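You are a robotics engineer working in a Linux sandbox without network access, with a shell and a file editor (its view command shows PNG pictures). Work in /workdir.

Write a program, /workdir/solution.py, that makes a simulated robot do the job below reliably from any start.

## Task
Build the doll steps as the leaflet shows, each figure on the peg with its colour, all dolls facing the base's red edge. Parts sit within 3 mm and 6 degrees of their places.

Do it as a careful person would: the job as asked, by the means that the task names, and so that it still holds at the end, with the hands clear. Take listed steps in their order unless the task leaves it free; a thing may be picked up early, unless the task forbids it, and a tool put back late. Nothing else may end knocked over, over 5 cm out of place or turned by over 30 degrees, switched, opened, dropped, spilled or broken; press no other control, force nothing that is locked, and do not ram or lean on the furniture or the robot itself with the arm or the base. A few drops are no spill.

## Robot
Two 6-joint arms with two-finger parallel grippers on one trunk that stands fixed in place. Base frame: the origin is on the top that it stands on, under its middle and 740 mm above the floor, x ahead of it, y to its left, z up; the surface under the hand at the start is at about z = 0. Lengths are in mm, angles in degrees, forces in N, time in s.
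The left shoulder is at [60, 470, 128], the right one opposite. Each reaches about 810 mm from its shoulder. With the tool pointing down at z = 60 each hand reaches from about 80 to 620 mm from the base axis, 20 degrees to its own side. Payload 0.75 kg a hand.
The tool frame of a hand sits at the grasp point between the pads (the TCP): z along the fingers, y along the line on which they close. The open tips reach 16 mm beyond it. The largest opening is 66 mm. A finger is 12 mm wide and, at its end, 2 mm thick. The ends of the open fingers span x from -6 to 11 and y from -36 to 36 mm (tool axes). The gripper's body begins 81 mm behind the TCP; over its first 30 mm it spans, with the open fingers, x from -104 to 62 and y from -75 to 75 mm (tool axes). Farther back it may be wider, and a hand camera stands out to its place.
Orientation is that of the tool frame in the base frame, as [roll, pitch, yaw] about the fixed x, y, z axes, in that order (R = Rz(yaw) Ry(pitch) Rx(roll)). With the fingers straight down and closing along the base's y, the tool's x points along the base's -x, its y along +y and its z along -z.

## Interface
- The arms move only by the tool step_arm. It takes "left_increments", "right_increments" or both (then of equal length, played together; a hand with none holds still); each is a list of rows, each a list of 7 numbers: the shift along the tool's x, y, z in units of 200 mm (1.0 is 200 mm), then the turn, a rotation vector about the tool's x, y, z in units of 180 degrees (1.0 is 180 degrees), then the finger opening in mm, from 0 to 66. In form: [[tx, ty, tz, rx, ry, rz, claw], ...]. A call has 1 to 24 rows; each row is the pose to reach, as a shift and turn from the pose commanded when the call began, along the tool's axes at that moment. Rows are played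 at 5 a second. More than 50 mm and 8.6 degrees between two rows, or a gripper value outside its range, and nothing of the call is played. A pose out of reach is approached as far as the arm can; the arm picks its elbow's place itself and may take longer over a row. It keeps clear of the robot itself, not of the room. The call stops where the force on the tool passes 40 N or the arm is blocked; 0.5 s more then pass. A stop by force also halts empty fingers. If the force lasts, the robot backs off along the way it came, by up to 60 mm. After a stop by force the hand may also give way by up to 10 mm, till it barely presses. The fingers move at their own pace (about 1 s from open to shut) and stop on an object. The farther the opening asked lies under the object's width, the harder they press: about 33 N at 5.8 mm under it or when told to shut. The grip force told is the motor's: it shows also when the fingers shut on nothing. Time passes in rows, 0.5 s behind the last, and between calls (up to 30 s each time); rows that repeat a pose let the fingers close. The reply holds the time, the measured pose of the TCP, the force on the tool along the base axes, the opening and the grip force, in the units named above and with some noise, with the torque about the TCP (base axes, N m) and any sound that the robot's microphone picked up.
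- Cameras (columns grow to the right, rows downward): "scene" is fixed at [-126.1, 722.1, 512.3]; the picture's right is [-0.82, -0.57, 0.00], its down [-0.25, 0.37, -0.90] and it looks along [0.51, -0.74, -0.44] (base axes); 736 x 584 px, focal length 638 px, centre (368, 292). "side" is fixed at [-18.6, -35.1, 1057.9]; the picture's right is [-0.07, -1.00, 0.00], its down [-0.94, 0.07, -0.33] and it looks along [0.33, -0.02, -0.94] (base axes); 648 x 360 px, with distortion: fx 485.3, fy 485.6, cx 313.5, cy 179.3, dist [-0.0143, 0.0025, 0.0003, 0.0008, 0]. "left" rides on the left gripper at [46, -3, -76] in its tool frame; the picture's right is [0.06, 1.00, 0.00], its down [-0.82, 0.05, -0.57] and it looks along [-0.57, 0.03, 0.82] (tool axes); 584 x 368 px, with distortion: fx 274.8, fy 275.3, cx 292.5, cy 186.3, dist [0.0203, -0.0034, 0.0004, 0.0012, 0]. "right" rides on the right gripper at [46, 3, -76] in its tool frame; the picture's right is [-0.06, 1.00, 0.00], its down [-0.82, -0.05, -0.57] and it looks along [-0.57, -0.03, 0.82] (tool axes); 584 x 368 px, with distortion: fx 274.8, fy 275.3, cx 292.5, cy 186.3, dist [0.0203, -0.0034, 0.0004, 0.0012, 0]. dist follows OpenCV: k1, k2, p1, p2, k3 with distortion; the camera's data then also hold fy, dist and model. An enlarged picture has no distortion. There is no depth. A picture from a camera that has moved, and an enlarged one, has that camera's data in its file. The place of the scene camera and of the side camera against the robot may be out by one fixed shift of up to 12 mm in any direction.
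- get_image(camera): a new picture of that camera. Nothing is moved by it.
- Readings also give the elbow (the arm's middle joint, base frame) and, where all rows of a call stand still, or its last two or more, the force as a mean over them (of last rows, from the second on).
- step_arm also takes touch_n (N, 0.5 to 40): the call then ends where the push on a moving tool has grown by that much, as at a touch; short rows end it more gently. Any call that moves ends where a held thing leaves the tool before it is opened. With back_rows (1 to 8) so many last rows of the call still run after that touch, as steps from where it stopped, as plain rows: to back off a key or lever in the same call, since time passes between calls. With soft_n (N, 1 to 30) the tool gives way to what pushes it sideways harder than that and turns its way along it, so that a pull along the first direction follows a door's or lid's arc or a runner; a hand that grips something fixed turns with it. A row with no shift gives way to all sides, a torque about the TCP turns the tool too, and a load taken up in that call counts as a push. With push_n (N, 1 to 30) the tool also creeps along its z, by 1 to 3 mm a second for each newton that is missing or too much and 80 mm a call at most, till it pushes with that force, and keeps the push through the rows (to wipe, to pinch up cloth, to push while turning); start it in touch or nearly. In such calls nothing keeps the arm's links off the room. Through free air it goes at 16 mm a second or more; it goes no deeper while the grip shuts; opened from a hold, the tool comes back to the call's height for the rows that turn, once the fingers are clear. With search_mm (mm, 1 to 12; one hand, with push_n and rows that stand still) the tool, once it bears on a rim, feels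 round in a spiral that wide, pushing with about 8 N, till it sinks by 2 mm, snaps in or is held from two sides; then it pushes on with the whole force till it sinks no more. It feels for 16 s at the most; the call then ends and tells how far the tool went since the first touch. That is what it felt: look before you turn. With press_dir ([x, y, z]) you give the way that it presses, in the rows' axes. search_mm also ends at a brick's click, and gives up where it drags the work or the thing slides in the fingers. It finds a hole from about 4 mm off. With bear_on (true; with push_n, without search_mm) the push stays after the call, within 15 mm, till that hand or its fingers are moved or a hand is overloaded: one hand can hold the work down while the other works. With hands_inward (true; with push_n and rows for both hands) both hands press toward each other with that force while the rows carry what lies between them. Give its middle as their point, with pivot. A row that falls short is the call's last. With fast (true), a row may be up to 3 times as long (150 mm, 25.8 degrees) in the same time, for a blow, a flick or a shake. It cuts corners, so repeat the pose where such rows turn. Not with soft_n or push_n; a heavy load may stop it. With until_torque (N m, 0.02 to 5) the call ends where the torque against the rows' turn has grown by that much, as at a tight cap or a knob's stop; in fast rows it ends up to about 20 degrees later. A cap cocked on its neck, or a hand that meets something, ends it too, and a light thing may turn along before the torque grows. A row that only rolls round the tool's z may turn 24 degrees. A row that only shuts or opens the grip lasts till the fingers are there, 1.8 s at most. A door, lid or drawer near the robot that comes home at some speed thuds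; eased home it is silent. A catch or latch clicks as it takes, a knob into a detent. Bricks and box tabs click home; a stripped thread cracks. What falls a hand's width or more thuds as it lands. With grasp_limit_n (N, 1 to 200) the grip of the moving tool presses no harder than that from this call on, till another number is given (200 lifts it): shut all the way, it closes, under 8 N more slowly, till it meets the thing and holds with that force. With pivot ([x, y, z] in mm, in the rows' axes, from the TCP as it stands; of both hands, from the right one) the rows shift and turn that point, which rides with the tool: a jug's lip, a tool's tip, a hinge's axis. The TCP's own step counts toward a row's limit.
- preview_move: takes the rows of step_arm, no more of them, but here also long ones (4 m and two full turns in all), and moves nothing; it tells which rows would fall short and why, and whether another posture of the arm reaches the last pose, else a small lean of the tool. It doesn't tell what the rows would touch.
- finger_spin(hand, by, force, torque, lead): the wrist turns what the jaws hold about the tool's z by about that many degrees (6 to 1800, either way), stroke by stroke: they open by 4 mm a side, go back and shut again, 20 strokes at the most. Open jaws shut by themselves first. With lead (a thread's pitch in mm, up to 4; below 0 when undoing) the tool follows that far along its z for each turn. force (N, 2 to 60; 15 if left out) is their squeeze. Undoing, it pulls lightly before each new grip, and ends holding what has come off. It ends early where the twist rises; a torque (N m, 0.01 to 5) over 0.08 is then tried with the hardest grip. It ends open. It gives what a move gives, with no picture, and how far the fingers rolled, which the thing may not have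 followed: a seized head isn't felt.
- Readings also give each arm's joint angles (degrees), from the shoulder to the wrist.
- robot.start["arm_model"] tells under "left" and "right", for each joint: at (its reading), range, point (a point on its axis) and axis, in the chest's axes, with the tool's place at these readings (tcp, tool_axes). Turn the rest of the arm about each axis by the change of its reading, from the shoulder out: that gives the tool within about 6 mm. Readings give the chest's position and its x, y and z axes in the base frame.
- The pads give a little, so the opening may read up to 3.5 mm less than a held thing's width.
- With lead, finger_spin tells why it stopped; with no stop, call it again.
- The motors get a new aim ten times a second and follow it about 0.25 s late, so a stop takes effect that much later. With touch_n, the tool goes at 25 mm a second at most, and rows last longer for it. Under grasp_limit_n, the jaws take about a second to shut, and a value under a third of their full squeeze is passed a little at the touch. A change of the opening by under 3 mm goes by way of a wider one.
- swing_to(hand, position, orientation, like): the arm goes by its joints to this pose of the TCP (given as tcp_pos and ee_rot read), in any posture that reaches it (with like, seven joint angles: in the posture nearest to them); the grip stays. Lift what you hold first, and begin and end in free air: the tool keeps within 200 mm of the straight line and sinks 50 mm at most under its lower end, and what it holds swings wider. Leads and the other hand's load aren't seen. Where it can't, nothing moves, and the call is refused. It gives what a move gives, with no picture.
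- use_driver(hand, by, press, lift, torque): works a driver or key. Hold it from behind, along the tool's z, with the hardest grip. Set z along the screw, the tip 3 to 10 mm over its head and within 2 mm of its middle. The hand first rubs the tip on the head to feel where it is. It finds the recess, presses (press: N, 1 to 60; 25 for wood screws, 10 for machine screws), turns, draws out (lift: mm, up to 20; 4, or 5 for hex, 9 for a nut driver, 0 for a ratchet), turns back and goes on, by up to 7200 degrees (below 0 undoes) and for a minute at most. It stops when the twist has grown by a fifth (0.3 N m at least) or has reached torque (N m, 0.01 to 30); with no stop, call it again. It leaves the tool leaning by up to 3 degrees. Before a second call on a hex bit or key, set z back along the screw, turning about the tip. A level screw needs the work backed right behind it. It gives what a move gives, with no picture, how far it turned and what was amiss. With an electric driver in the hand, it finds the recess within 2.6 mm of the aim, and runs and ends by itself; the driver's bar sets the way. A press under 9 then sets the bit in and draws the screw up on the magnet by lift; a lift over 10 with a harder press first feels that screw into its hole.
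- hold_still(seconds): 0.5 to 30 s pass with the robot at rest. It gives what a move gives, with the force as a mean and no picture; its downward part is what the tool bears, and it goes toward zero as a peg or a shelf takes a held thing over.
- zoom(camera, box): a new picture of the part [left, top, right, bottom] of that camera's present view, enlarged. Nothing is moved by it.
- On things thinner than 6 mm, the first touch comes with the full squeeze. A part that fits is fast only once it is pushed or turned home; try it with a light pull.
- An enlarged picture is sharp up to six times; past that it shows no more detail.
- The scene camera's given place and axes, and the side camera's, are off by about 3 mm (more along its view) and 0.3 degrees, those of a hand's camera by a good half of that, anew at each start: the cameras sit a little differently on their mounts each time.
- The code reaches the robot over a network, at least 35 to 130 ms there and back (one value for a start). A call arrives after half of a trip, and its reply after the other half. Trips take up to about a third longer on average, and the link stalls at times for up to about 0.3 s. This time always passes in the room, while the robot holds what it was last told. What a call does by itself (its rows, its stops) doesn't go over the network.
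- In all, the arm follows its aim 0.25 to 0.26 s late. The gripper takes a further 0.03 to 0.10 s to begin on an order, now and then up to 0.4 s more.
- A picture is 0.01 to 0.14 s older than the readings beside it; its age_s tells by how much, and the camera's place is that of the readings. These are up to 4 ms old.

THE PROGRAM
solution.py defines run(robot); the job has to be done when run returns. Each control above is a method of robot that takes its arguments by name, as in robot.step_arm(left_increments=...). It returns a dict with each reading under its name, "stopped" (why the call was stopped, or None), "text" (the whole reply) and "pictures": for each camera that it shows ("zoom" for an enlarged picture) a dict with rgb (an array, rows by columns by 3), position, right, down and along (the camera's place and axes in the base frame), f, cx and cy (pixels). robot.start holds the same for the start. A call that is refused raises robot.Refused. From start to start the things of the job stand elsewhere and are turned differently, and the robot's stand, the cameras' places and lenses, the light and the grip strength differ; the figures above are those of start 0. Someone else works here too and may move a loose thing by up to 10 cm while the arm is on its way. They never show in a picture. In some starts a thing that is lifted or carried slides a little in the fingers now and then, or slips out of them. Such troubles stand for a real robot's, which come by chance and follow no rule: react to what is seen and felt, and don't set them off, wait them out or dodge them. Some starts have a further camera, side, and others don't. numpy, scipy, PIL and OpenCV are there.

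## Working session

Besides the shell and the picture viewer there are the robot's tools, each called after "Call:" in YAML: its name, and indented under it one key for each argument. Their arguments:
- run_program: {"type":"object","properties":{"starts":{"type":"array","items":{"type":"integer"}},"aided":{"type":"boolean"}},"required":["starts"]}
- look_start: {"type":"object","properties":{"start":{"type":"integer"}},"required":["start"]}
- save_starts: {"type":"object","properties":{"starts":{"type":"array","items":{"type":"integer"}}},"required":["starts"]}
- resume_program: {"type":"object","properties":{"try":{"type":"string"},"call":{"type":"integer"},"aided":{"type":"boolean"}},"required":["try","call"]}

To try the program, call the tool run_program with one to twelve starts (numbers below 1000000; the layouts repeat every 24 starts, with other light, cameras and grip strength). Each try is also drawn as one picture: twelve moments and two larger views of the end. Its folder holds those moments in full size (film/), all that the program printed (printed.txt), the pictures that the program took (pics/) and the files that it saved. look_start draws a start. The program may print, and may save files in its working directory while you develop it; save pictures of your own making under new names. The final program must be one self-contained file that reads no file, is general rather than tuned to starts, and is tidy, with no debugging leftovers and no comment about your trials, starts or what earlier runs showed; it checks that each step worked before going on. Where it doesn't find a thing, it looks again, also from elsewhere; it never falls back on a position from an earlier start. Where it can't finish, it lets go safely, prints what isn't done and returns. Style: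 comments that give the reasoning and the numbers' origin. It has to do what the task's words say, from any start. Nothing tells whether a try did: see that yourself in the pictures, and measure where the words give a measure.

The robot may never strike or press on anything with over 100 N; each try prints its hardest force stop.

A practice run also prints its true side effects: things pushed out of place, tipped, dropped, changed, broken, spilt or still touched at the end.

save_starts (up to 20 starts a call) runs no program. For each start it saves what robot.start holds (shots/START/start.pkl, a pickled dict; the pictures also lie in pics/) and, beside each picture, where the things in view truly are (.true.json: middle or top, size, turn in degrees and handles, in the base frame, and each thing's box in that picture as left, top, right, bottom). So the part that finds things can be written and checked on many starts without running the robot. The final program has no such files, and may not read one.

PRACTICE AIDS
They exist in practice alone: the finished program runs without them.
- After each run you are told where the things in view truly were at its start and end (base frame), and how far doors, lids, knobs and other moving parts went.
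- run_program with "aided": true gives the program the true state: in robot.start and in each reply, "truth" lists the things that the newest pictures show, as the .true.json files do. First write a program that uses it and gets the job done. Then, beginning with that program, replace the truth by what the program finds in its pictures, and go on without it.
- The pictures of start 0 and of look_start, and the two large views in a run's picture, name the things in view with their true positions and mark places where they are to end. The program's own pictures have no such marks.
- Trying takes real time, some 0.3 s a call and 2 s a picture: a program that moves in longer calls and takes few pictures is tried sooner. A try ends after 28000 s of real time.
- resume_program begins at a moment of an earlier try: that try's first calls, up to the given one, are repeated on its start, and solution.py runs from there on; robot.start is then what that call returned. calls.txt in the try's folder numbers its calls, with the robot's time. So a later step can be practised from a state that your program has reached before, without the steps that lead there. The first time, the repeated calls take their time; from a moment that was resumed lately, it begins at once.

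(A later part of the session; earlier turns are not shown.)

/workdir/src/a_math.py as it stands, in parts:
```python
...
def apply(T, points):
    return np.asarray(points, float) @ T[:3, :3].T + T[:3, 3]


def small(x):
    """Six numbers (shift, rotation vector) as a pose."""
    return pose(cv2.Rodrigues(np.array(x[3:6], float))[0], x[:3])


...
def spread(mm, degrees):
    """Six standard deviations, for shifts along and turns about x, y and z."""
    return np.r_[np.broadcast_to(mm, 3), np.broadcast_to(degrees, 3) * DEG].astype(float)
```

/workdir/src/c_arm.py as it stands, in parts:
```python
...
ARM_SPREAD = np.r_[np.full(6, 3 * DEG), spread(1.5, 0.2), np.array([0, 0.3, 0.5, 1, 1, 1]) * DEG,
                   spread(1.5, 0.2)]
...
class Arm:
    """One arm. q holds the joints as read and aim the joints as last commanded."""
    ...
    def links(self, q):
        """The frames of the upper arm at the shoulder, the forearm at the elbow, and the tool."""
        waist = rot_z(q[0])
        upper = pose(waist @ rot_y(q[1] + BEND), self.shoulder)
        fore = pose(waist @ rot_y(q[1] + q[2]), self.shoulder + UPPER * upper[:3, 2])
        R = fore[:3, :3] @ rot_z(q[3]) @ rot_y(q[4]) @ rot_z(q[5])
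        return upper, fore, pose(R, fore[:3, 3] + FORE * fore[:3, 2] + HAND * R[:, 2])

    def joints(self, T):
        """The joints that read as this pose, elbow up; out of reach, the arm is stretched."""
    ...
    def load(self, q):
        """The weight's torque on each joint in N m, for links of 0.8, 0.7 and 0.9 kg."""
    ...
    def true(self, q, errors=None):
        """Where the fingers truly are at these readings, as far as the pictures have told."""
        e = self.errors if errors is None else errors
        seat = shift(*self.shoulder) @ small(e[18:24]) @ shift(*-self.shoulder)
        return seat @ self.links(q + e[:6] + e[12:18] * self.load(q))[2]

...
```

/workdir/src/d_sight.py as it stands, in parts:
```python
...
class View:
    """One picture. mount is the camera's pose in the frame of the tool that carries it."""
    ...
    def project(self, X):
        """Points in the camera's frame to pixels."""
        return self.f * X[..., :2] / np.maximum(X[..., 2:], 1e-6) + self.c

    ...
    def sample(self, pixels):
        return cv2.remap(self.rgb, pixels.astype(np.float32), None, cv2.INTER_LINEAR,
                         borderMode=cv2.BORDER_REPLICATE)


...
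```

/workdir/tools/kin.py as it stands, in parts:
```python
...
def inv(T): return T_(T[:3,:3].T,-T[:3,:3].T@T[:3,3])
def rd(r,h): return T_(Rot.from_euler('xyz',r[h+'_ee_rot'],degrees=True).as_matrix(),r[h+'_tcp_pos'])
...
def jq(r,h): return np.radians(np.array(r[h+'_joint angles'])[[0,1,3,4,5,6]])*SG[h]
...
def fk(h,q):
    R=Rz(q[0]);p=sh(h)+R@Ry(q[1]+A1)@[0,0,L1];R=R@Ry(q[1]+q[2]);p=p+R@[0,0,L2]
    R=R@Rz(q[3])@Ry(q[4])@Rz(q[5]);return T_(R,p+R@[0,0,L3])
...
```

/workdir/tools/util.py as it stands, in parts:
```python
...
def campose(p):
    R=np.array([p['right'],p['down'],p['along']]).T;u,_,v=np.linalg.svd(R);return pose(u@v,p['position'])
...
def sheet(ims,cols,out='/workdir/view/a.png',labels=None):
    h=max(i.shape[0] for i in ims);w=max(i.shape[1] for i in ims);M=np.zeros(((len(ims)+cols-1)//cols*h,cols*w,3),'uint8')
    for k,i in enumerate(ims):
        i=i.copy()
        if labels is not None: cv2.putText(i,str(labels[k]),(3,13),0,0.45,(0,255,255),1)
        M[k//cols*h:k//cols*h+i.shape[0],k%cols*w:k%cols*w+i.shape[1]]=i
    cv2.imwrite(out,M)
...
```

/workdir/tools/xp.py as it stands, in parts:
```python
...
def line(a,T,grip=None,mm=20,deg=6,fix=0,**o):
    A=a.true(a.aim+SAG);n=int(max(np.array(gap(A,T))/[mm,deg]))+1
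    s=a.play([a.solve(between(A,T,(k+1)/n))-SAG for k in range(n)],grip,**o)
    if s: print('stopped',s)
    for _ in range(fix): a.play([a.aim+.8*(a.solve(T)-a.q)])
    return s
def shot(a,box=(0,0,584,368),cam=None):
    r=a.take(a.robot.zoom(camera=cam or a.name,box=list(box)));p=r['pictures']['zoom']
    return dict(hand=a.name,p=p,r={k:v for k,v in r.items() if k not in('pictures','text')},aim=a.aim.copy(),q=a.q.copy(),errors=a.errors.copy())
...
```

```bash
cd /workdir && sed -i 's/r=a.take(a.robot.zoom(camera=cam or a.name,box=list(box)));/r=a.robot.zoom(camera=cam or a.name,box=list(box));/' tools/xp.py && python3 - <<'E'
import sys;sys.path.insert(0,'tools')
from xp import *
L=pickle.load(open('runs/007_start4/log.pkl','rb'))
s=pickle.load(open('shots/4/start.pkl','rb'))
print({k:v for k,v in s['pictures']['right'].items() if k!='rgb'})
class Rb: start=s
a=Arm(Rb,'right')
for j in (4,3,0,1,2):
    D=[l for l in L[:121] if l[0]==j];print(j)
    print(np.array([l[1][j]-D[0][1][j] for l in D])/DEG);print(np.array([l[2][j]-D[0][1][j] for l in D])/DEG)
for l in L[121:]:
    print(l[0],(l[2]-l[1])/DEG,a.links(l[2])[2][:3,3],l[3])
E
```

```text
{'position': array([ 268.4, -156.9,  363.3]), 'right': array([ 0.05,  1.  , -0.01]), 'down': array([ 0.82, -0.04,  0.57]), 'along': array([ 0.57, -0.04, -0.82]), 'f': 274.8, 'cx': 292.5, 'cy': 186.3, 'fy': 275.3, 'dist': array([ 0.02, -0.  ,  0.  ,  0.  ,  0.  ]), 'model': 'radial', 'age_s': 0.044}
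4
[ 0.    0.15  0.3   0.45  0.6   0.75  0.9   1.05  0.9   0.75  0.6   0.45  0.3   0.15  0.   -0.15 -0.3  -0.45 -0.6  -0.75 -0.6  -0.45 -0.3  -0.15]
[-0.1   0.46  0.43  0.41  0.55  0.54  1.05  1.07  1.07  1.09  0.99  1.01  0.9   0.63  0.6   0.63 -0.14 -0.13 -0.65 -0.52 -0.52 -0.55 -0.57 -0.  ]
3
[ 0.    0.15  0.3   0.45  0.6   0.75  0.9   1.05  0.9   0.75  0.6   0.45  0.3   0.15  0.   -0.15 -0.3  -0.45 -0.6  -0.75 -0.6  -0.45 -0.3  -0.15]
[-0.39  0.21  0.14  0.21  0.2   0.8   0.8   0.77  0.77  0.79  0.79  0.43  0.43  0.44 -0.04 -0.03 -0.03 -0.5  -0.5  -0.5  -0.5  -0.5  -0.56 -0.56]
0
[ 0.    0.15  0.3   0.45  0.6   0.75  0.9   1.05  0.9   0.75  0.6   0.45  0.3   0.15  0.   -0.15 -0.3  -0.45 -0.6  -0.75 -0.6  -0.45 -0.3  -0.15]
[ 0.06  0.19  0.21  0.32  0.49  0.56  0.81  0.83  0.83  0.82  0.78  0.6   0.52  0.37  0.14 -0.08 -0.07 -0.18 -0.36 -0.57 -0.59 -0.46 -0.24 -0.13]
1
[ 0.    0.15  0.3   0.45  0.6   0.75  0.9   1.05  0.9   0.75  0.6   0.45  0.3   0.15  0.   -0.15 -0.3  -0.45 -0.6  -0.75 -0.6  -0.45 -0.3  -0.15]
[0.62 0.55 0.55 0.66 0.75 0.95 1.09 1.1  1.09 1.09 1.12 1.13 1.13 1.14 1.14 1.14 1.11 1.07 1.08 0.85 0.66 0.67 0.66 0.64]
2
[ 0.    0.15  0.3   0.45  0.6   0.75  0.9   1.05  0.9   0.75  0.6   0.45  0.3   0.15  0.   -0.15 -0.3  -0.45 -0.6  -0.75 -0.6  -0.45 -0.3  -0.15]
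[0.6  0.82 0.88 1.13 1.17 1.3  1.46 1.51 1.56 1.54 1.53 1.38 1.33 1.27 0.99 0.67 0.63 0.57 0.59 0.24 0.25 0.26 0.27 0.31]
up [ 0.15  1.48  1.45 -0.4  -0.41  0.54] [329.2 -61.1 187.3] [ 0.6  0.3 -2.9]
190 [ 0.1   1.19  0.29 -0.25  0.21  0.34] [330.3 -59.3 186.5] [2.  3.9 0.8]
185 [ 0.1   1.02  0.29 -0.26  0.09  0.24] [330.4 -59.1 183.2] [2.2 4.2 1. ]
180 [ 0.12  0.85  0.3  -0.28  0.15  0.27] [330.1 -59.4 179.5] [1.9 3.3 2.1]
175 [ 0.11  0.65  0.33 -0.17  0.2   0.18] [329.7 -59.7 175.9] [1.6 4.  1.3]
170 [ 0.06  0.44  0.41 -0.11  0.11  0.19] [329.8 -60.  172.2] [0.6 2.5 1.9]
165 [ 0.11  0.25  0.29 -0.18  0.14  0.26] [329.8 -59.6 169.7] [1.  1.6 2. ]
160 [ 0.08  0.07  0.24 -0.05  0.24  0.15] [329.6 -59.7 166.3] [1.5 0.6 1.5]
155 [ 0.05  0.06  0.37 -0.1   0.12  0.25] [329.8 -60.  160.7] [1.3 0.5 2. ]
150 [ 0.05  0.02  0.5  -0.13 -0.06  0.27] [329.9 -60.  155.5] [ 0.7 -0.2  2.3]
145 [ 0.08 -0.01  0.32 -0.14  0.15  0.29] [329.8 -59.7 151.6] [1.3 0.7 1.8]
hold [ 0.07  0.05  0.39 -0.12  0.12  0.28] [329.7 -59.9 150.7] [1.3 0.8 2. ]
up [ 0.13  1.42  1.53 -0.35 -0.44  0.41] [329.  -61.3 187.3] [ 0.4  0.8 -2.9]
190 [ 0.11  1.17  0.26 -0.22  0.16  0.24] [330.3 -59.  187. ] [2.7 3.9 1.6]
185 [ 0.14  0.98  0.3  -0.27  0.11  0.28] [330.1 -59.1 183.4] [2.4 3.9 1.7]
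180 [ 0.1   0.83  0.18 -0.14  0.26  0.17] [330.  -59.2 180.2] [1.4 2.2 2.3]
175 [ 0.1   0.69  0.25 -0.16  0.23  0.17] [329.9 -59.5 176. ] [2.  3.1 0.9]
170 [ 0.1   0.42  0.51 -0.14  0.04  0.25] [329.4 -60.  171.9] [1.9 2.5 2.3]
165 [ 0.1   0.25  0.32 -0.11  0.2   0.12] [329.5 -59.8 169.4] [0.9 1.9 2.6]
160 [ 0.07  0.09  0.27 -0.07  0.09  0.15] [329.9 -59.5 166.2] [0.  0.8 2.4]
155 [ 0.09  0.11  0.18 -0.08  0.16  0.17] [329.9 -59.2 161.5] [-0.1  0.7  1.3]
150 [ 0.04  0.07  0.22  0.02  0.25 -0.03] [329.8 -59.6 156.4] [-0.3  0.9  2.7]
145 [ 0.08  0.15  0.18 -0.08  0.12  0.16] [330.1 -59.  151.2] [0.5 1.1 1.6]
hold [ 0.07  0.23  0.18 -0.06  0.15  0.15] [330.1 -59.  150.5] [0.  0.4 2.2]
up [ 0.16  1.38  1.36 -0.38 -0.33  0.44] [329.  -61.  188.6] [ 0.1  0.6 -3.2]
190 [ 0.11  1.12  0.2  -0.22  0.26  0.23] [330.2 -59.1 187.6] [3.1 4.1 1.6]
185 [ 0.14  1.    0.13 -0.27  0.26  0.28] [330.2 -58.9 184.1] [2.5 3.9 1.1]
180 [ 0.1   0.83  0.13 -0.14  0.31  0.16] [330.  -59.2 180.5] [1.4 3.3 2.3]
175 [ 0.13  0.64  0.23 -0.19  0.21  0.21] [329.8 -59.3 176.6] [1.4 3.9 2.4]
170 [ 0.12  0.4   0.23 -0.1   0.23  0.14] [329.5 -59.4 173.6] [0.9 2.7 1.6]
165 [ 0.13  0.2   0.23 -0.21  0.15  0.29] [329.8 -59.4 170.5] [0.9 0.8 2.5]
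160 [ 0.08  0.17  0.05 -0.05  0.33  0.14] [329.9 -59.2 166.6] [0.5 0.5 1.7]
155 [ 0.06  0.13  0.19 -0.04  0.24  0.12] [329.9 -59.5 161.2] [1.5 1.1 1.9]
150 [ 0.08  0.16  0.02 -0.04  0.37  0.13] [330.  -59.1 156.8] [0.  0.8 2.2]
145 [ 0.05  0.12  0.03 -0.05  0.31  0.11] [330.3 -59.  152.2] [-0.6 -0.2  2.8]
hold [ 0.06  0.17  0.07 -0.04  0.32  0.12] [330.1 -59.1 151.5] [0.8 0.1 1.9]
```

Call:
run_program:
  starts: [7]

```text
start 7: the program ran to its end; ended at 40 s after 46 calls; force stops 0; side effects: none; picture: runs/008_start7/film.png
truly, at the start (base frame, mm): grooved base middle [329.0, -2.0, 28.0], turned -90.0 degrees; stepped side middle [421.0, -187.0, 78.0], turned -90.0 degrees; stepped side middle [421.0, -242.0, 78.0], turned -90.0 degrees; green tread middle [395.0, 293.0, 35.0], turned -90.0 degrees; yellow doll middle [389.0, -382.0, 48.0], turned 134.0 degrees; blue doll middle [356.0, -459.0, 30.0], turned 40.0 degrees; pink doll middle [131.0, -316.0, 30.0], turned -32.0 degrees; white doll middle [203.0, 68.0, 48.0], turned -68.0 degrees; yellow tread middle [227.0, 293.0, 35.0], turned -90.0 degrees; purple doll middle [467.0, -57.0, 48.0], turned -171.0 degrees; green doll middle [127.0, -139.0, 30.0], turned 171.0 degrees; orange doll middle [160.0, -198.0, 30.0], turned -44.0 degrees; red tread middle [311.0, 293.0, 35.0], turned -90.0 degrees; red doll middle [263.0, -504.0, 11.0], turned 153.0 degrees; toy water pot middle [203.0, -451.0, 30.0], turned -125.0 degrees; black doll middle [533.0, -290.0, 35.0], turned -161.0 degrees
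truly, at the end (base frame, mm): grooved base middle [329.0, -2.0, 28.0], turned -90.0 degrees; stepped side middle [421.0, -187.0, 78.0], turned -90.0 degrees; stepped side middle [421.0, -242.0, 78.0], turned -90.0 degrees; green tread middle [395.0, 293.0, 35.0], turned -90.0 degrees; yellow doll middle [389.0, -382.0, 48.0], turned 134.0 degrees; blue doll middle [356.0, -459.0, 30.0], turned 40.0 degrees; pink doll middle [131.0, -316.0, 30.0], turned -32.0 degrees; white doll middle [203.0, 68.0, 48.0], turned -68.0 degrees; yellow tread middle [227.0, 293.0, 35.0], turned -90.0 degrees; purple doll middle [467.0, -57.0, 48.0], turned -171.0 degrees; green doll middle [127.0, -139.0, 30.0], turned 171.0 degrees; orange doll middle [160.0, -198.0, 30.0], turned -44.0 degrees; red tread middle [311.0, 293.0, 35.0], turned -90.0 degrees; red doll middle [263.0, -504.0, 11.0], turned 153.0 degrees; toy water pot middle [203.0, -451.0, 30.0], turned -125.0 degrees; black doll middle [533.0, -290.0, 35.0], turned -161.0 degrees
/workdir/runs/008_start7
```

```bash
cd /workdir
python3 - <<'E'
import sys;sys.path.insert(0,'tools')
from xp import *
L=pickle.load(open('runs/008_start7/log.pkl','rb'))
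print(L[0]['r'])
sheet([l['p']['rgb'][...,::-1] for l in L[1::3]]+[L[0]['p']['rgb'][...,::-1]],3)
np.set_printoptions(precision=4)
print({k:v for k,v in L[1]['p'].items() if k!='rgb'})
E
```

```text
{'stopped': None, '2.01 times; it has an f, cx and cy of its own': ''}
{'position': array([328.3, 276.5, 252.4]), 'right': array([ 0.998 ,  0.0403, -0.0483]), 'down': array([ 0.0519, -0.0936,  0.9943]), 'along': array([ 0.0356, -0.9948, -0.0956]), 'f': 279.8, 'cx': 293.4, 'cy': 187.9, 'age_s': 0.104}
```

View /workdir/view/a.png

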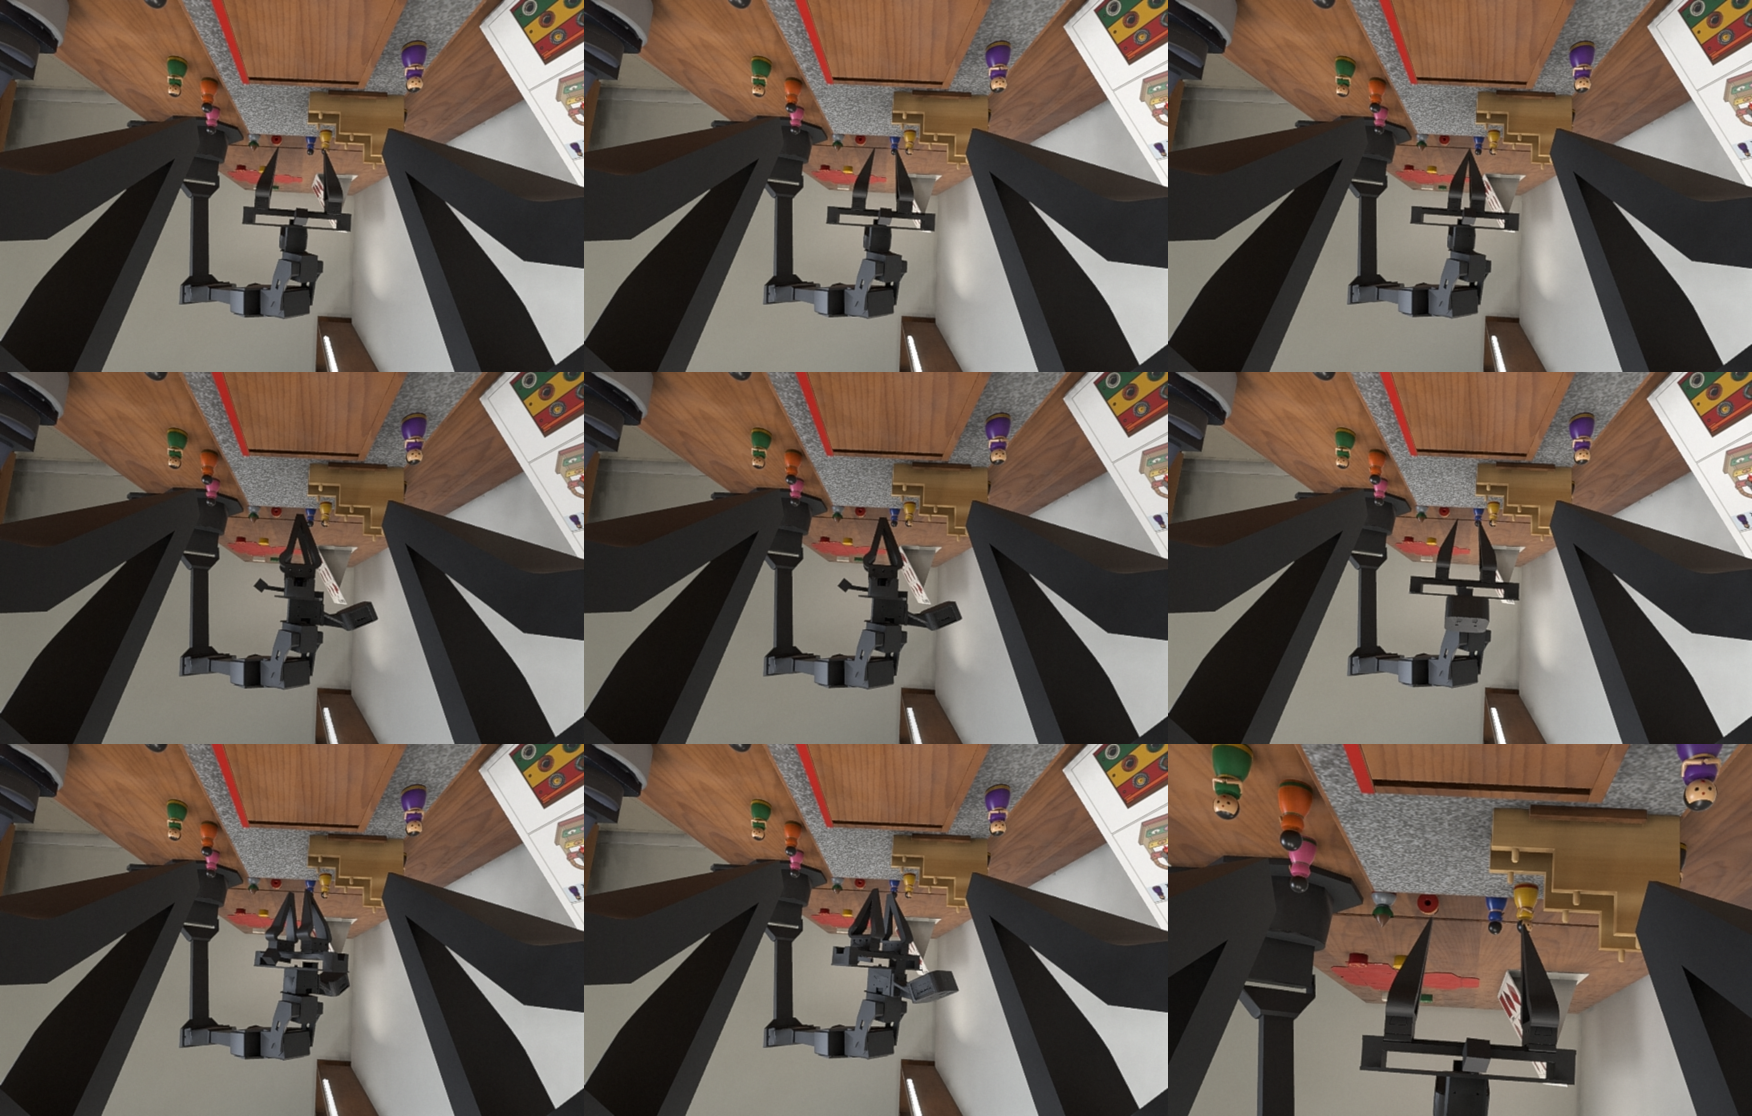

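```bash
cd /workdir && python3 - <<'E'
import sys;sys.path.insert(0,'tools')
from xp import *
L=pickle.load(open('runs/008_start7/log.pkl','rb'))
class Rb: start=pickle.load(open('shots/7/start.pkl','rb'))
R=Arm(Rb,'right')
ims=[]
for k,axis in((0,1),(2,1),(4,0)):
  for z in (0,1):
    if z==0 and k==2 or z==1 and k==0: continue
    p=L[3*k+z]['p'];T=R.links(L[3*k+2]['q'])[2];v=View(p,np.eye(4));C=inv(campose(p))@T
    a,b=np.meshgrid(np.arange(-130,130,.5),np.arange(-270,50,.5))
    P=np.zeros(a.shape+(3,));P[...,axis]=a;P[...,2]=b
    I=np.clip(v.sample(v.project(apply(C,P)))*1.6,0,255).astype('uint8')[...,::-1].copy()
    for x in range(-120,130,20): cv2.line(I,(2*(x+130),0),(2*(x+130),640),(0,255,255) if x==0 else (0,130,130),1);cv2.putText(I,str(x),(2*(x+130)-10,635),0,.35,(0,255,0))
    for x in range(-260,50,20): cv2.line(I,(0,2*(x+270)),(520,2*(x+270)),(0,255,255) if x==0 else (0,130,130),1);cv2.putText(I,str(x),(0,2*(x+270)),0,.35,(0,255,0))
    ims.append(I)
sheet(ims,4)
E
```

```text
(no output)
```

View /workdir/view/a.png

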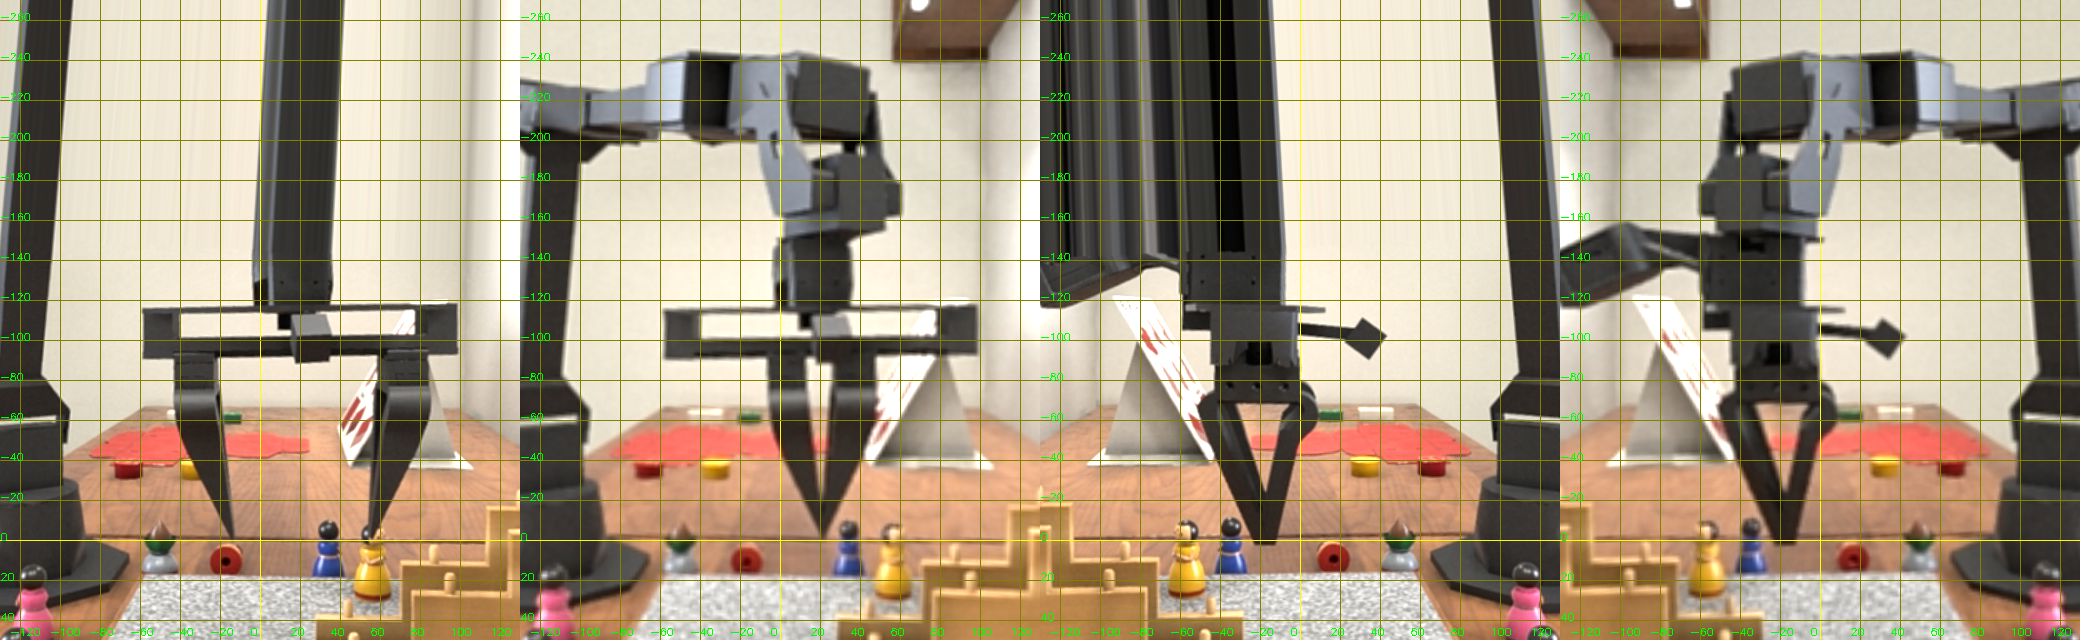

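```bash
cd /workdir
python3 - <<'E'
import sys;sys.path.insert(0,'tools')
from xp import *
L=pickle.load(open('runs/008_start7/log.pkl','rb'))
class Rb: start=pickle.load(open('shots/7/start.pkl','rb'))
A={h:Arm(Rb,h) for h in('left','right')}
np.set_printoptions(precision=3)
for h in A:
    x=six(inv(A[h].reading)@campose(Rb.start['pictures'][h]));print(h,x[:3],x[3:]/DEG)
    for l in L:
        if l['hand']==h: x=six(inv(A[h].links(l['q'])[2])@campose(l['p']));print('  ',x[:3],x[3:]/DEG,l['p']['age_s'])
print(Rb.start['right_tcp_pos'],Rb.start['right_ee_rot'],Rb.start['right_joint angles'])
E
```

```text
left [ 46.377  -2.978 -75.968] [-27.96  -26.486  83.609]
   [ 47.207  -2.678 -75.735] [-28.21  -26.56   83.482] 0.101
   [ 47.207  -2.678 -75.735] [-28.21  -26.56   83.482] 0.104
   [ 47.414  -2.878 -75.821] [-28.228 -26.547  83.458] 0.125
   [ 47.414  -2.878 -75.821] [-28.23  -26.545  83.457] 0.129
   [ 47.479  -2.978 -75.897] [-28.249 -26.533  83.443] 0.103
   [ 47.479  -2.978 -75.897] [-28.249 -26.533  83.443] 0.106
   [ 47.534  -3.078 -76.114] [-28.282 -26.518  83.441] 0.112
   [ 47.534  -3.078 -76.114] [-28.282 -26.518  83.441] 0.102
   [ 47.664  -3.178 -76.265] [-28.305 -26.512  83.438] 0.123
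   [ 47.664  -3.178 -76.265] [-28.305 -26.512  83.438] 0.113
   [ 47.578  -3.278 -76.472] [-28.347 -26.507  83.442] 0.105
   [ 47.578  -3.278 -76.472] [-28.347 -26.507  83.442] 0.129
   [ 47.633  -3.378 -76.688] [-28.402 -26.499  83.452] 0.13
   [ 47.633  -3.378 -76.688] [-28.402 -26.499  83.452] 0.11
   [ 47.46   -3.479 -77.101] [-28.444 -26.491  83.442] 0.105
   [ 47.46   -3.479 -77.101] [-28.444 -26.491  83.442] 0.108
right [ 47.209   2.465 -75.797] [-26.725 -28.565  90.212]
   [ 45.926   2.089 -75.968] [-26.94  -28.636  90.212] 0.118
   [ 45.791   2.287 -75.747] [-26.854 -28.598  90.216] 0.119
   [ 45.991   2.256 -75.749] [-26.91  -28.567  90.236] 0.13
   [ 47.014   2.217 -75.84 ] [-26.82  -28.489  90.177] 0.126
   [ 46.933   2.346 -75.557] [-26.835 -28.592  90.175] 0.103
   [ 47.118   3.834 -75.648] [-26.808 -28.501  90.21 ] 0.109
   [ 46.384   1.618 -75.695] [-26.878 -28.539  90.142] 0.123
   [ 47.047   2.675 -75.565] [-26.829 -28.459  90.215] 0.122
[309.6, -169.0, 233.4] [-179.5, -0.4, -179.6] [50.3, 6.7, 0.0, 80.6, 0.0, 93.4, 49.9]
```

```bash
cd /workdir && python3 - <<'E'
import sys;sys.path.insert(0,'tools')
from xp import *
import kin
np.set_printoptions(precision=2)
L=pickle.load(open('runs/006_start14/log.pkl','rb'))
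for h,T,r,ps in L[:14]:
    F=kin.fk(h,kin.jq(r,h));a=six(inv(F)@rd(r,h));b=six(inv(F)@campose(ps[0]));c=six(inv(rd(r,h))@campose(ps[0]));d=six(inv(campose(ps[0]))@campose(ps[-1]))
    print(h,F[:3,:3]@a[:3],a[3:]/DEG,'|',b[:3],b[3:]/DEG,'|',c[:3],c[3:]/DEG,'|',d[:3])
import glob
X=[]
for s in range(24):
    r=pickle.load(open(f'shots/{s}/start.pkl','rb'))
    X.append(np.r_[six(inv(rd(r,'left'))@campose(r['pictures']['left'])),six(inv(rd(r,'right'))@campose(r['pictures']['right']))]/np.tile([1,1,1,DEG,DEG,DEG],2))
X=np.array(X);print(X.mean(0));print(X.std(0))
E
```

```text
right [ 0.16 -0.17  0.25] [ 0.02 -0.09  0.  ] | [ 46.46   3.66 -75.73] [-27.05 -28.51  90.17] | [ 46.27   3.87 -75.55] [-26.98 -28.43  90.19] | [0. 0. 0.]
right [ 0.22 -0.22  0.06] [ 0.05 -0.    0.1 ] | [ 45.91   3.4  -75.66] [-26.94 -28.58  90.25] | [ 45.69   3.47 -75.61] [-27.   -28.51  90.17] | [0. 0. 0.]
right [ 0.17 -0.12  0.66] [-0.02 -0.03  0.02] | [ 46.94   3.48 -76.03] [-26.93 -28.43  90.2 ] | [ 47.06   3.63 -75.4 ] [-26.89 -28.42  90.18] | [0. 0. 0.]
right [ 0.34 -0.17  0.13] [ 0.05 -0.04  0.02] | [ 46.79   3.31 -75.63] [-26.9  -28.48  90.24] | [ 47.08   3.41 -75.53] [-26.91 -28.41  90.24] | [0. 0. 0.]
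right [0.25 0.06 0.28] [-0.08 -0.02  0.1 ] | [ 47.06   3.47 -75.82] [-26.98 -28.43  90.26] | [ 47.29   3.45 -75.54] [-26.92 -28.45  90.15] | [0. 0. 0.]
right [ 0.17  0.02 -0.69] [ 0.02 -0.04  0.1 ] | [ 47.09   3.64 -75.23] [-26.86 -28.45  90.23] | [ 47.23   3.51 -75.94] [-26.87 -28.38  90.15] | [0. 0. 0.]
right [-0.1  -0.21  0.11] [-0.06 -0.08  0.06] | [ 46.18   3.74 -75.46] [-27.02 -28.54  90.28] | [ 45.95   3.66 -75.32] [-26.93 -28.51  90.21] | [0. 0. 0.]
right [-0.07 -0.19  0.07] [ 0.02  0.   -0.03] | [ 45.95   3.71 -76.06] [-26.99 -28.51  90.16] | [ 45.77   3.63 -75.99] [-27.  -28.5  90.2] | [0. 0. 0.]
right [ 0.01 -0.04  0.09] [-0.05 -0.07  0.03] | [ 47.24   1.99 -75.88] [-26.88 -28.51  90.13] | [ 47.21   2.03 -75.88] [-26.79 -28.48  90.1 ] | [0. 0. 0.]
right [-0.   -0.12 -0.42] [ 0.07 -0.06  0.09] | [ 47.27   3.54 -75.88] [-26.88 -28.47  90.23] | [ 47.    3.5 -76.3] [-26.9  -28.35  90.18] | [0. 0. 0.]
right [0.35 0.09 0.36] [ 0.14 -0.1   0.05] | [ 45.71   3.41 -75.81] [-26.96 -28.63  90.18] | [ 45.79   3.54 -75.59] [-26.99 -28.43  90.19] | [0. 0. 0.]
right [-0.14 -0.05 -0.46] [-0.    0.02  0.05] | [ 46.31   3.53 -75.04] [-26.98 -28.51  90.23] | [ 46.07   3.36 -75.41] [-27.   -28.51  90.18] | [0. 0. 0.]
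right [-0.1   0.06 -0.  ] [ 0.04 -0.05  0.04] | [ 47.2    3.64 -75.53] [-26.85 -28.47  90.21] | [ 47.03   3.49 -75.58] [-26.86 -28.39  90.19] | [0. 0. 0.]
right [ 0.45  0.12 -0.27] [ 0.04 -0.04  0.1 ] | [ 45.8    3.34 -75.78] [-26.96 -28.55  90.2 ] | [ 45.87   3.65 -76.08] [-26.97 -28.45  90.12] | [0. 0. 0.]
[ 46.41  -2.83 -75.86 -28.05 -26.45  83.64  46.72   2.81 -75.69 -26.84 -28.53  90.21]
[0.31 0.28 0.12 0.06 0.07 0.05 0.66 0.72 0.15 0.07 0.07 0.05]
```

```bash
cd /workdir && cat > tools/cal2.py <<'E'
from xp import *
from scipy.optimize import least_squares
P=pickle.load(open('view/poses.pkl','rb'));LL={r:pickle.load(open(f'runs/{r}/log.pkl','rb')) for r in {p[0] for p in P}}
class Rb: start=pickle.load(open('shots/7/start.pkl','rb'))
for run in sorted(LL):
  for hand in('right','left'):
    a=Arm(Rb,hand);M=small(np.r_[46.4,-3,-75.8,np.array([-28.05,-26.45,83.64])*DEG] if hand=='left' else np.r_[46.5,3,-75.7,np.array([-26.9,-28.5,90.2])*DEG])
    for src in('read','cam'):
        D=[]
        for rn,i,tool in P:
            h,T,r,ps=LL[run][i]
            if rn!=run or h!=hand: continue
            C=tool@inv(rd(r,h))@campose(ps[0]);q=a.joints(rd(r,h));qc=a.joints(campose(ps[0])@inv(M))
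            D.append((q if src=='read' else qc,C@inv(M),qc-q,q-a.joints(T)))
        def res(x,raw=False):
            p=x*ARM_SPREAD;o=[six(inv(a.true(q,p)@small(p[6:12]))@tool) for q,tool,*_ in D]
            return np.array(o) if raw else np.r_[(np.array(o)/spread(.4,.1)).ravel(),x]
        x=least_squares(res,np.zeros(24)).x;o=res(x,True);p=x*ARM_SPREAD
        print(run[-2:],hand,src,'rms',o[:,:3].std(0),o[:,3:].std(0)/DEG,'off',p[:6]/DEG,'m',p[6:9],'g',p[12:18]/DEG,p[18:21],p[21:]/DEG)
    if hand=='right':
        for d,e in zip(D,o): print('   ',d[2]/DEG,d[3]/DEG,e[:3],e[3:]/DEG)
E
PYTHONPATH=tools python3 tools/cal2.py
```

```text
Traceback (most recent call last):
  File "/workdir/tools/cal2.py", line 1, in <module>
    from xp import *
  File "/workdir/tools/xp.py", line 3, in <module>
    from util import *
  File "/workdir/tools/util.py", line 2, in <module>
    from d_sight import *
  File "/workdir/src/d_sight.py", line 1, in <module>
    from b_shape import *
  File "/workdir/src/b_shape.py", line 1, in <module>
    from a_math import *
  File "/workdir/src/a_math.py", line 1, in <module>
    import cv2
ModuleNotFoundError: No module named 'cv2'
```

```bash
cd /workdir && echo $PYTHONPATH; python3 tools/cal2.py
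```

```text
14 right read rms [2.09 1.12 1.74] [0.17 0.26 0.07] off [ 0.37  0.91  1.61 -2.24  3.09  0.4 ] m [0.98 1.61 0.56] g [ 0.    0.   -0.65  0.13  0.99  0.03] [5.57 0.67 3.88] [-0.    0.13  0.  ]
14 right cam rms [2.12 1.16 1.72] [0.17 0.27 0.08] off [ 0.37  0.92  1.51 -2.29  3.1   0.44] m [1.05 1.7  0.69] g [ 0.   -0.   -0.63  0.08  1.03  0.01] [6.23 0.1  3.96] [-0.01  0.13  0.  ]
    [ 0.09  0.02 -0.01  0.09 -0.02  0.07] [-0.18 -0.04  1.38 -0.   -0.53  0.22] [-0.32 -0.93  0.41] [-0.12 -0.08 -0.08]
    [ 0.08  0.08 -0.12  0.07  0.    0.04] [ 0.13  0.44  0.06 -0.04  0.18  0.03] [ 0.99 -0.96  0.56] [ 0.06 -0.11 -0.03]
    [ 0.09  0.08 -0.04  0.07 -0.04  0.03] [-0.14  1.72 -0.05 -0.12  0.3  -0.11] [-0.76 -1.07 -0.62] [-0.15  0.16 -0.06]
    [ 0.06  0.02  0.01  0.08 -0.07  0.06] [ 0.07  0.37  0.71 -0.16  0.05 -0.1 ] [-0.43  0.25 -1.74] [ 0.13  0.22 -0.04]
    [ 0.12 -0.01  0.04  0.03 -0.05  0.04] [-0.1   1.61  0.21 -0.07 -0.29  0.2 ] [ 0.07 -0.5   1.21] [ 0.01 -0.16 -0.05]
    [ 0.09 -0.02  0.    0.08  0.07  0.01] [-0.16  0.27  0.84 -0.04 -0.33  0.23] [0.01 1.21 0.25] [-0.04 -0.13  0.06]
    [ 0.11 -0.09  0.12  0.03 -0.07  0.08] [ 0.    1.48  0.19 -0.18  0.08 -0.23] [-1.61 -1.21  1.28] [ 0.02 -0.11 -0.06]
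    [ 0.11 -0.04 -0.01  0.09  0.07  0.09] [-0.24  0.39  0.64  0.29 -0.05 -0.26] [-1.69 -1.1  -0.  ] [-0.27  0.06  0.04]
    [ 0.1  -0.02  0.05  0.16  0.    0.08] [-0.19  0.22  1.04  0.29 -0.39 -0.23] [ 0.96  0.28 -2.05] [ 0.3  -0.09  0.13]
    [ 0.12 -0.01 -0.05  0.13  0.05 -0.05] [-0.14  1.09  0.21  0.19  0.13  0.43] [ 1.43 -0.85  2.8 ] [-0.13 -0.41  0.03]
    [ 0.21  0.   -0.03  0.03  0.04  0.16] [ 0.06  0.66  0.11 -0.16 -0.12  0.01] [ 5.36  0.48 -3.55] [ 0.11  0.14 -0.  ]
    [ 0.12  0.05 -0.02  0.07 -0.09  0.02] [-0.09  0.84 -0.02 -0.51  0.34  0.2 ] [-4.84  2.75 -1.35] [0.3  0.7  0.17]
    [ 0.11 -0.01  0.05  0.09  0.02  0.09] [ 0.15  0.24  0.74  0.14 -0.1  -0.22] [0.37 0.07 2.82] [-0.25 -0.35 -0.14]
    [ 0.22  0.03 -0.1   0.06  0.08  0.14] [ 0.01  0.77  0.08 -0.01 -0.21  0.11] [0.53 1.72 0.01] [0.01 0.19 0.05]
14 left read rms [0.88 0.7  0.84] [0.25 0.28 0.06] off [ 0.02 -0.86  0.36  0.35 -0.91  4.59] m [ 1.89  2.05 -1.26] g [-0.    0.01 -0.05 -0.24 -0.5   0.01] [-2.54 -1.92 -1.44] [0.23 0.6  0.  ]
14 left cam rms [0.82 0.72 0.86] [0.24 0.27 0.07] off [ 0.01 -0.94  0.35  0.33 -0.94  4.65] m [ 1.87  1.77 -0.73] g [ 0.    0.02 -0.03 -0.2  -0.48 -0.01] [-2.34 -1.75 -1.21] [0.21 0.53 0.  ]
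15 right read rms [0.58 1.07 1.48] [0.23 0.23 0.09] off [ 0.9   0.15  0.42 -3.16  1.21 -1.21] m [ 1.29  1.06 -2.82] g [-0.    0.03 -0.18 -0.23  1.3  -0.04] [2.41 1.92 0.33] [-0.14  0.19  0.  ]
15 right cam rms [0.56 1.06 1.54] [0.23 0.23 0.09] off [ 0.89  0.22  0.52 -3.19  1.26 -1.12] m [ 1.33  1.17 -2.76] g [ 0.    0.03 -0.22 -0.25  1.06 -0.04] [3.05 2.21 0.35] [-0.18  0.19  0.  ]
    [ 0.04 -0.26  0.38  0.02 -0.22 -0.05] [ 0.02  0.4   0.75 -0.03 -0.14  0.11] [ 0.1  -0.91  0.61] [-0.13 -0.13 -0.09]
    [ 0.05 -0.11  0.17  0.01 -0.1  -0.04] [0.05 0.29 0.07 0.18 0.32 0.22] [ 0.63 -1.3   0.69] [ 0.13 -0.1   0.07]
    [ 0.04 -0.15  0.23  0.06 -0.16 -0.06] [-0.09  1.64  0.16  0.06  0.03 -0.42] [-0.15 -0.34 -0.67] [-0.24  0.17 -0.05]
    [ 0.07 -0.13  0.24  0.   -0.13 -0.03] [-0.04  0.24  0.99  0.09 -0.43 -0.46] [ 0.12  1.13 -1.38] [0.06 0.2  0.01]
    [ 0.02 -0.21  0.32  0.07 -0.1  -0.11] [-0.14  1.62  0.21 -0.02 -0.38  0.15] [0.64 0.12 0.77] [-0.11 -0.31 -0.03]
    [-0.   -0.22  0.3   0.06 -0.09 -0.14] [-0.2   0.2   1.1   0.08 -0.36  0.1 ] [0.01 0.46 0.3 ] [-0.1  -0.15  0.06]
    [-0.06 -0.13  0.15  0.08  0.05 -0.16] [ 0.05  1.46  0.1  -0.2   0.16  0.04] [-1.09 -1.42  1.23] [-0.02  0.02 -0.21]
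    [ 0.01 -0.19  0.27  0.07 -0.16 -0.09] [-0.08  0.23  0.86  0.06 -0.11 -0.28] [-0.4  -1.61 -0.1 ] [-0.36  0.1   0.01]
    [ 0.03 -0.25  0.47  0.09 -0.25 -0.01] [-0.16  0.57  0.47  0.4  -0.06 -0.29] [-0.45 -0.49 -0.77] [ 0.45 -0.12  0.14]
    [ 0.06 -0.19  0.15  0.08 -0.03 -0.03] [-0.12  1.25 -0.01  0.16  0.38  0.44] [0.42 0.18 2.27] [ 0.09 -0.4   0.05]
    [-0.04 -0.2   0.11  0.1   0.11 -0.15] [ 0.03  0.99 -0.09 -0.15 -0.03  0.04] [-0.15  1.3   0.59] [0.42 0.16 0.03]
    [ 0.12 -0.24  0.17  0.03  0.01  0.07] [-0.25  0.75  0.14  0.02  0.3  -0.52] [ 1.11  1.74 -3.86] [0.24 0.41 0.01]
    [-0.01 -0.21  0.18  0.08 -0.02 -0.05] [ 0.09  0.07  0.91  0.24 -0.29 -0.36] [ 0.03 -0.15  1.92] [-0.25 -0.22 -0.13]
    [-0.03 -0.12  0.12  0.07 -0.03 -0.11] [ 0.16  0.8   0.   -0.07 -0.08  0.54] [-0.73  1.38 -1.78] [-0.15  0.35  0.11]
15 left read rms [0.17 0.22 0.18] [0.09 0.07 0.03] off [-1.11  0.32  0.12  3.31  1.35 -0.94] m [-2.44 -0.16  0.15] g [-0.   -0.01  0.07  0.01 -0.32  0.  ] [ 6.47 -2.56 -0.52] [ 0.39 -0.49 -0.  ]
15 left cam rms [0.19 0.24 0.23] [0.07 0.06 0.03] off [-1.13  0.35  0.02  3.29  1.31 -0.82] m [-2.87 -0.37  0.15] g [ 0.   -0.02  0.1   0.16 -0.38  0.  ] [ 6.18 -2.45 -0.35] [ 0.38 -0.51 -0.01]
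```

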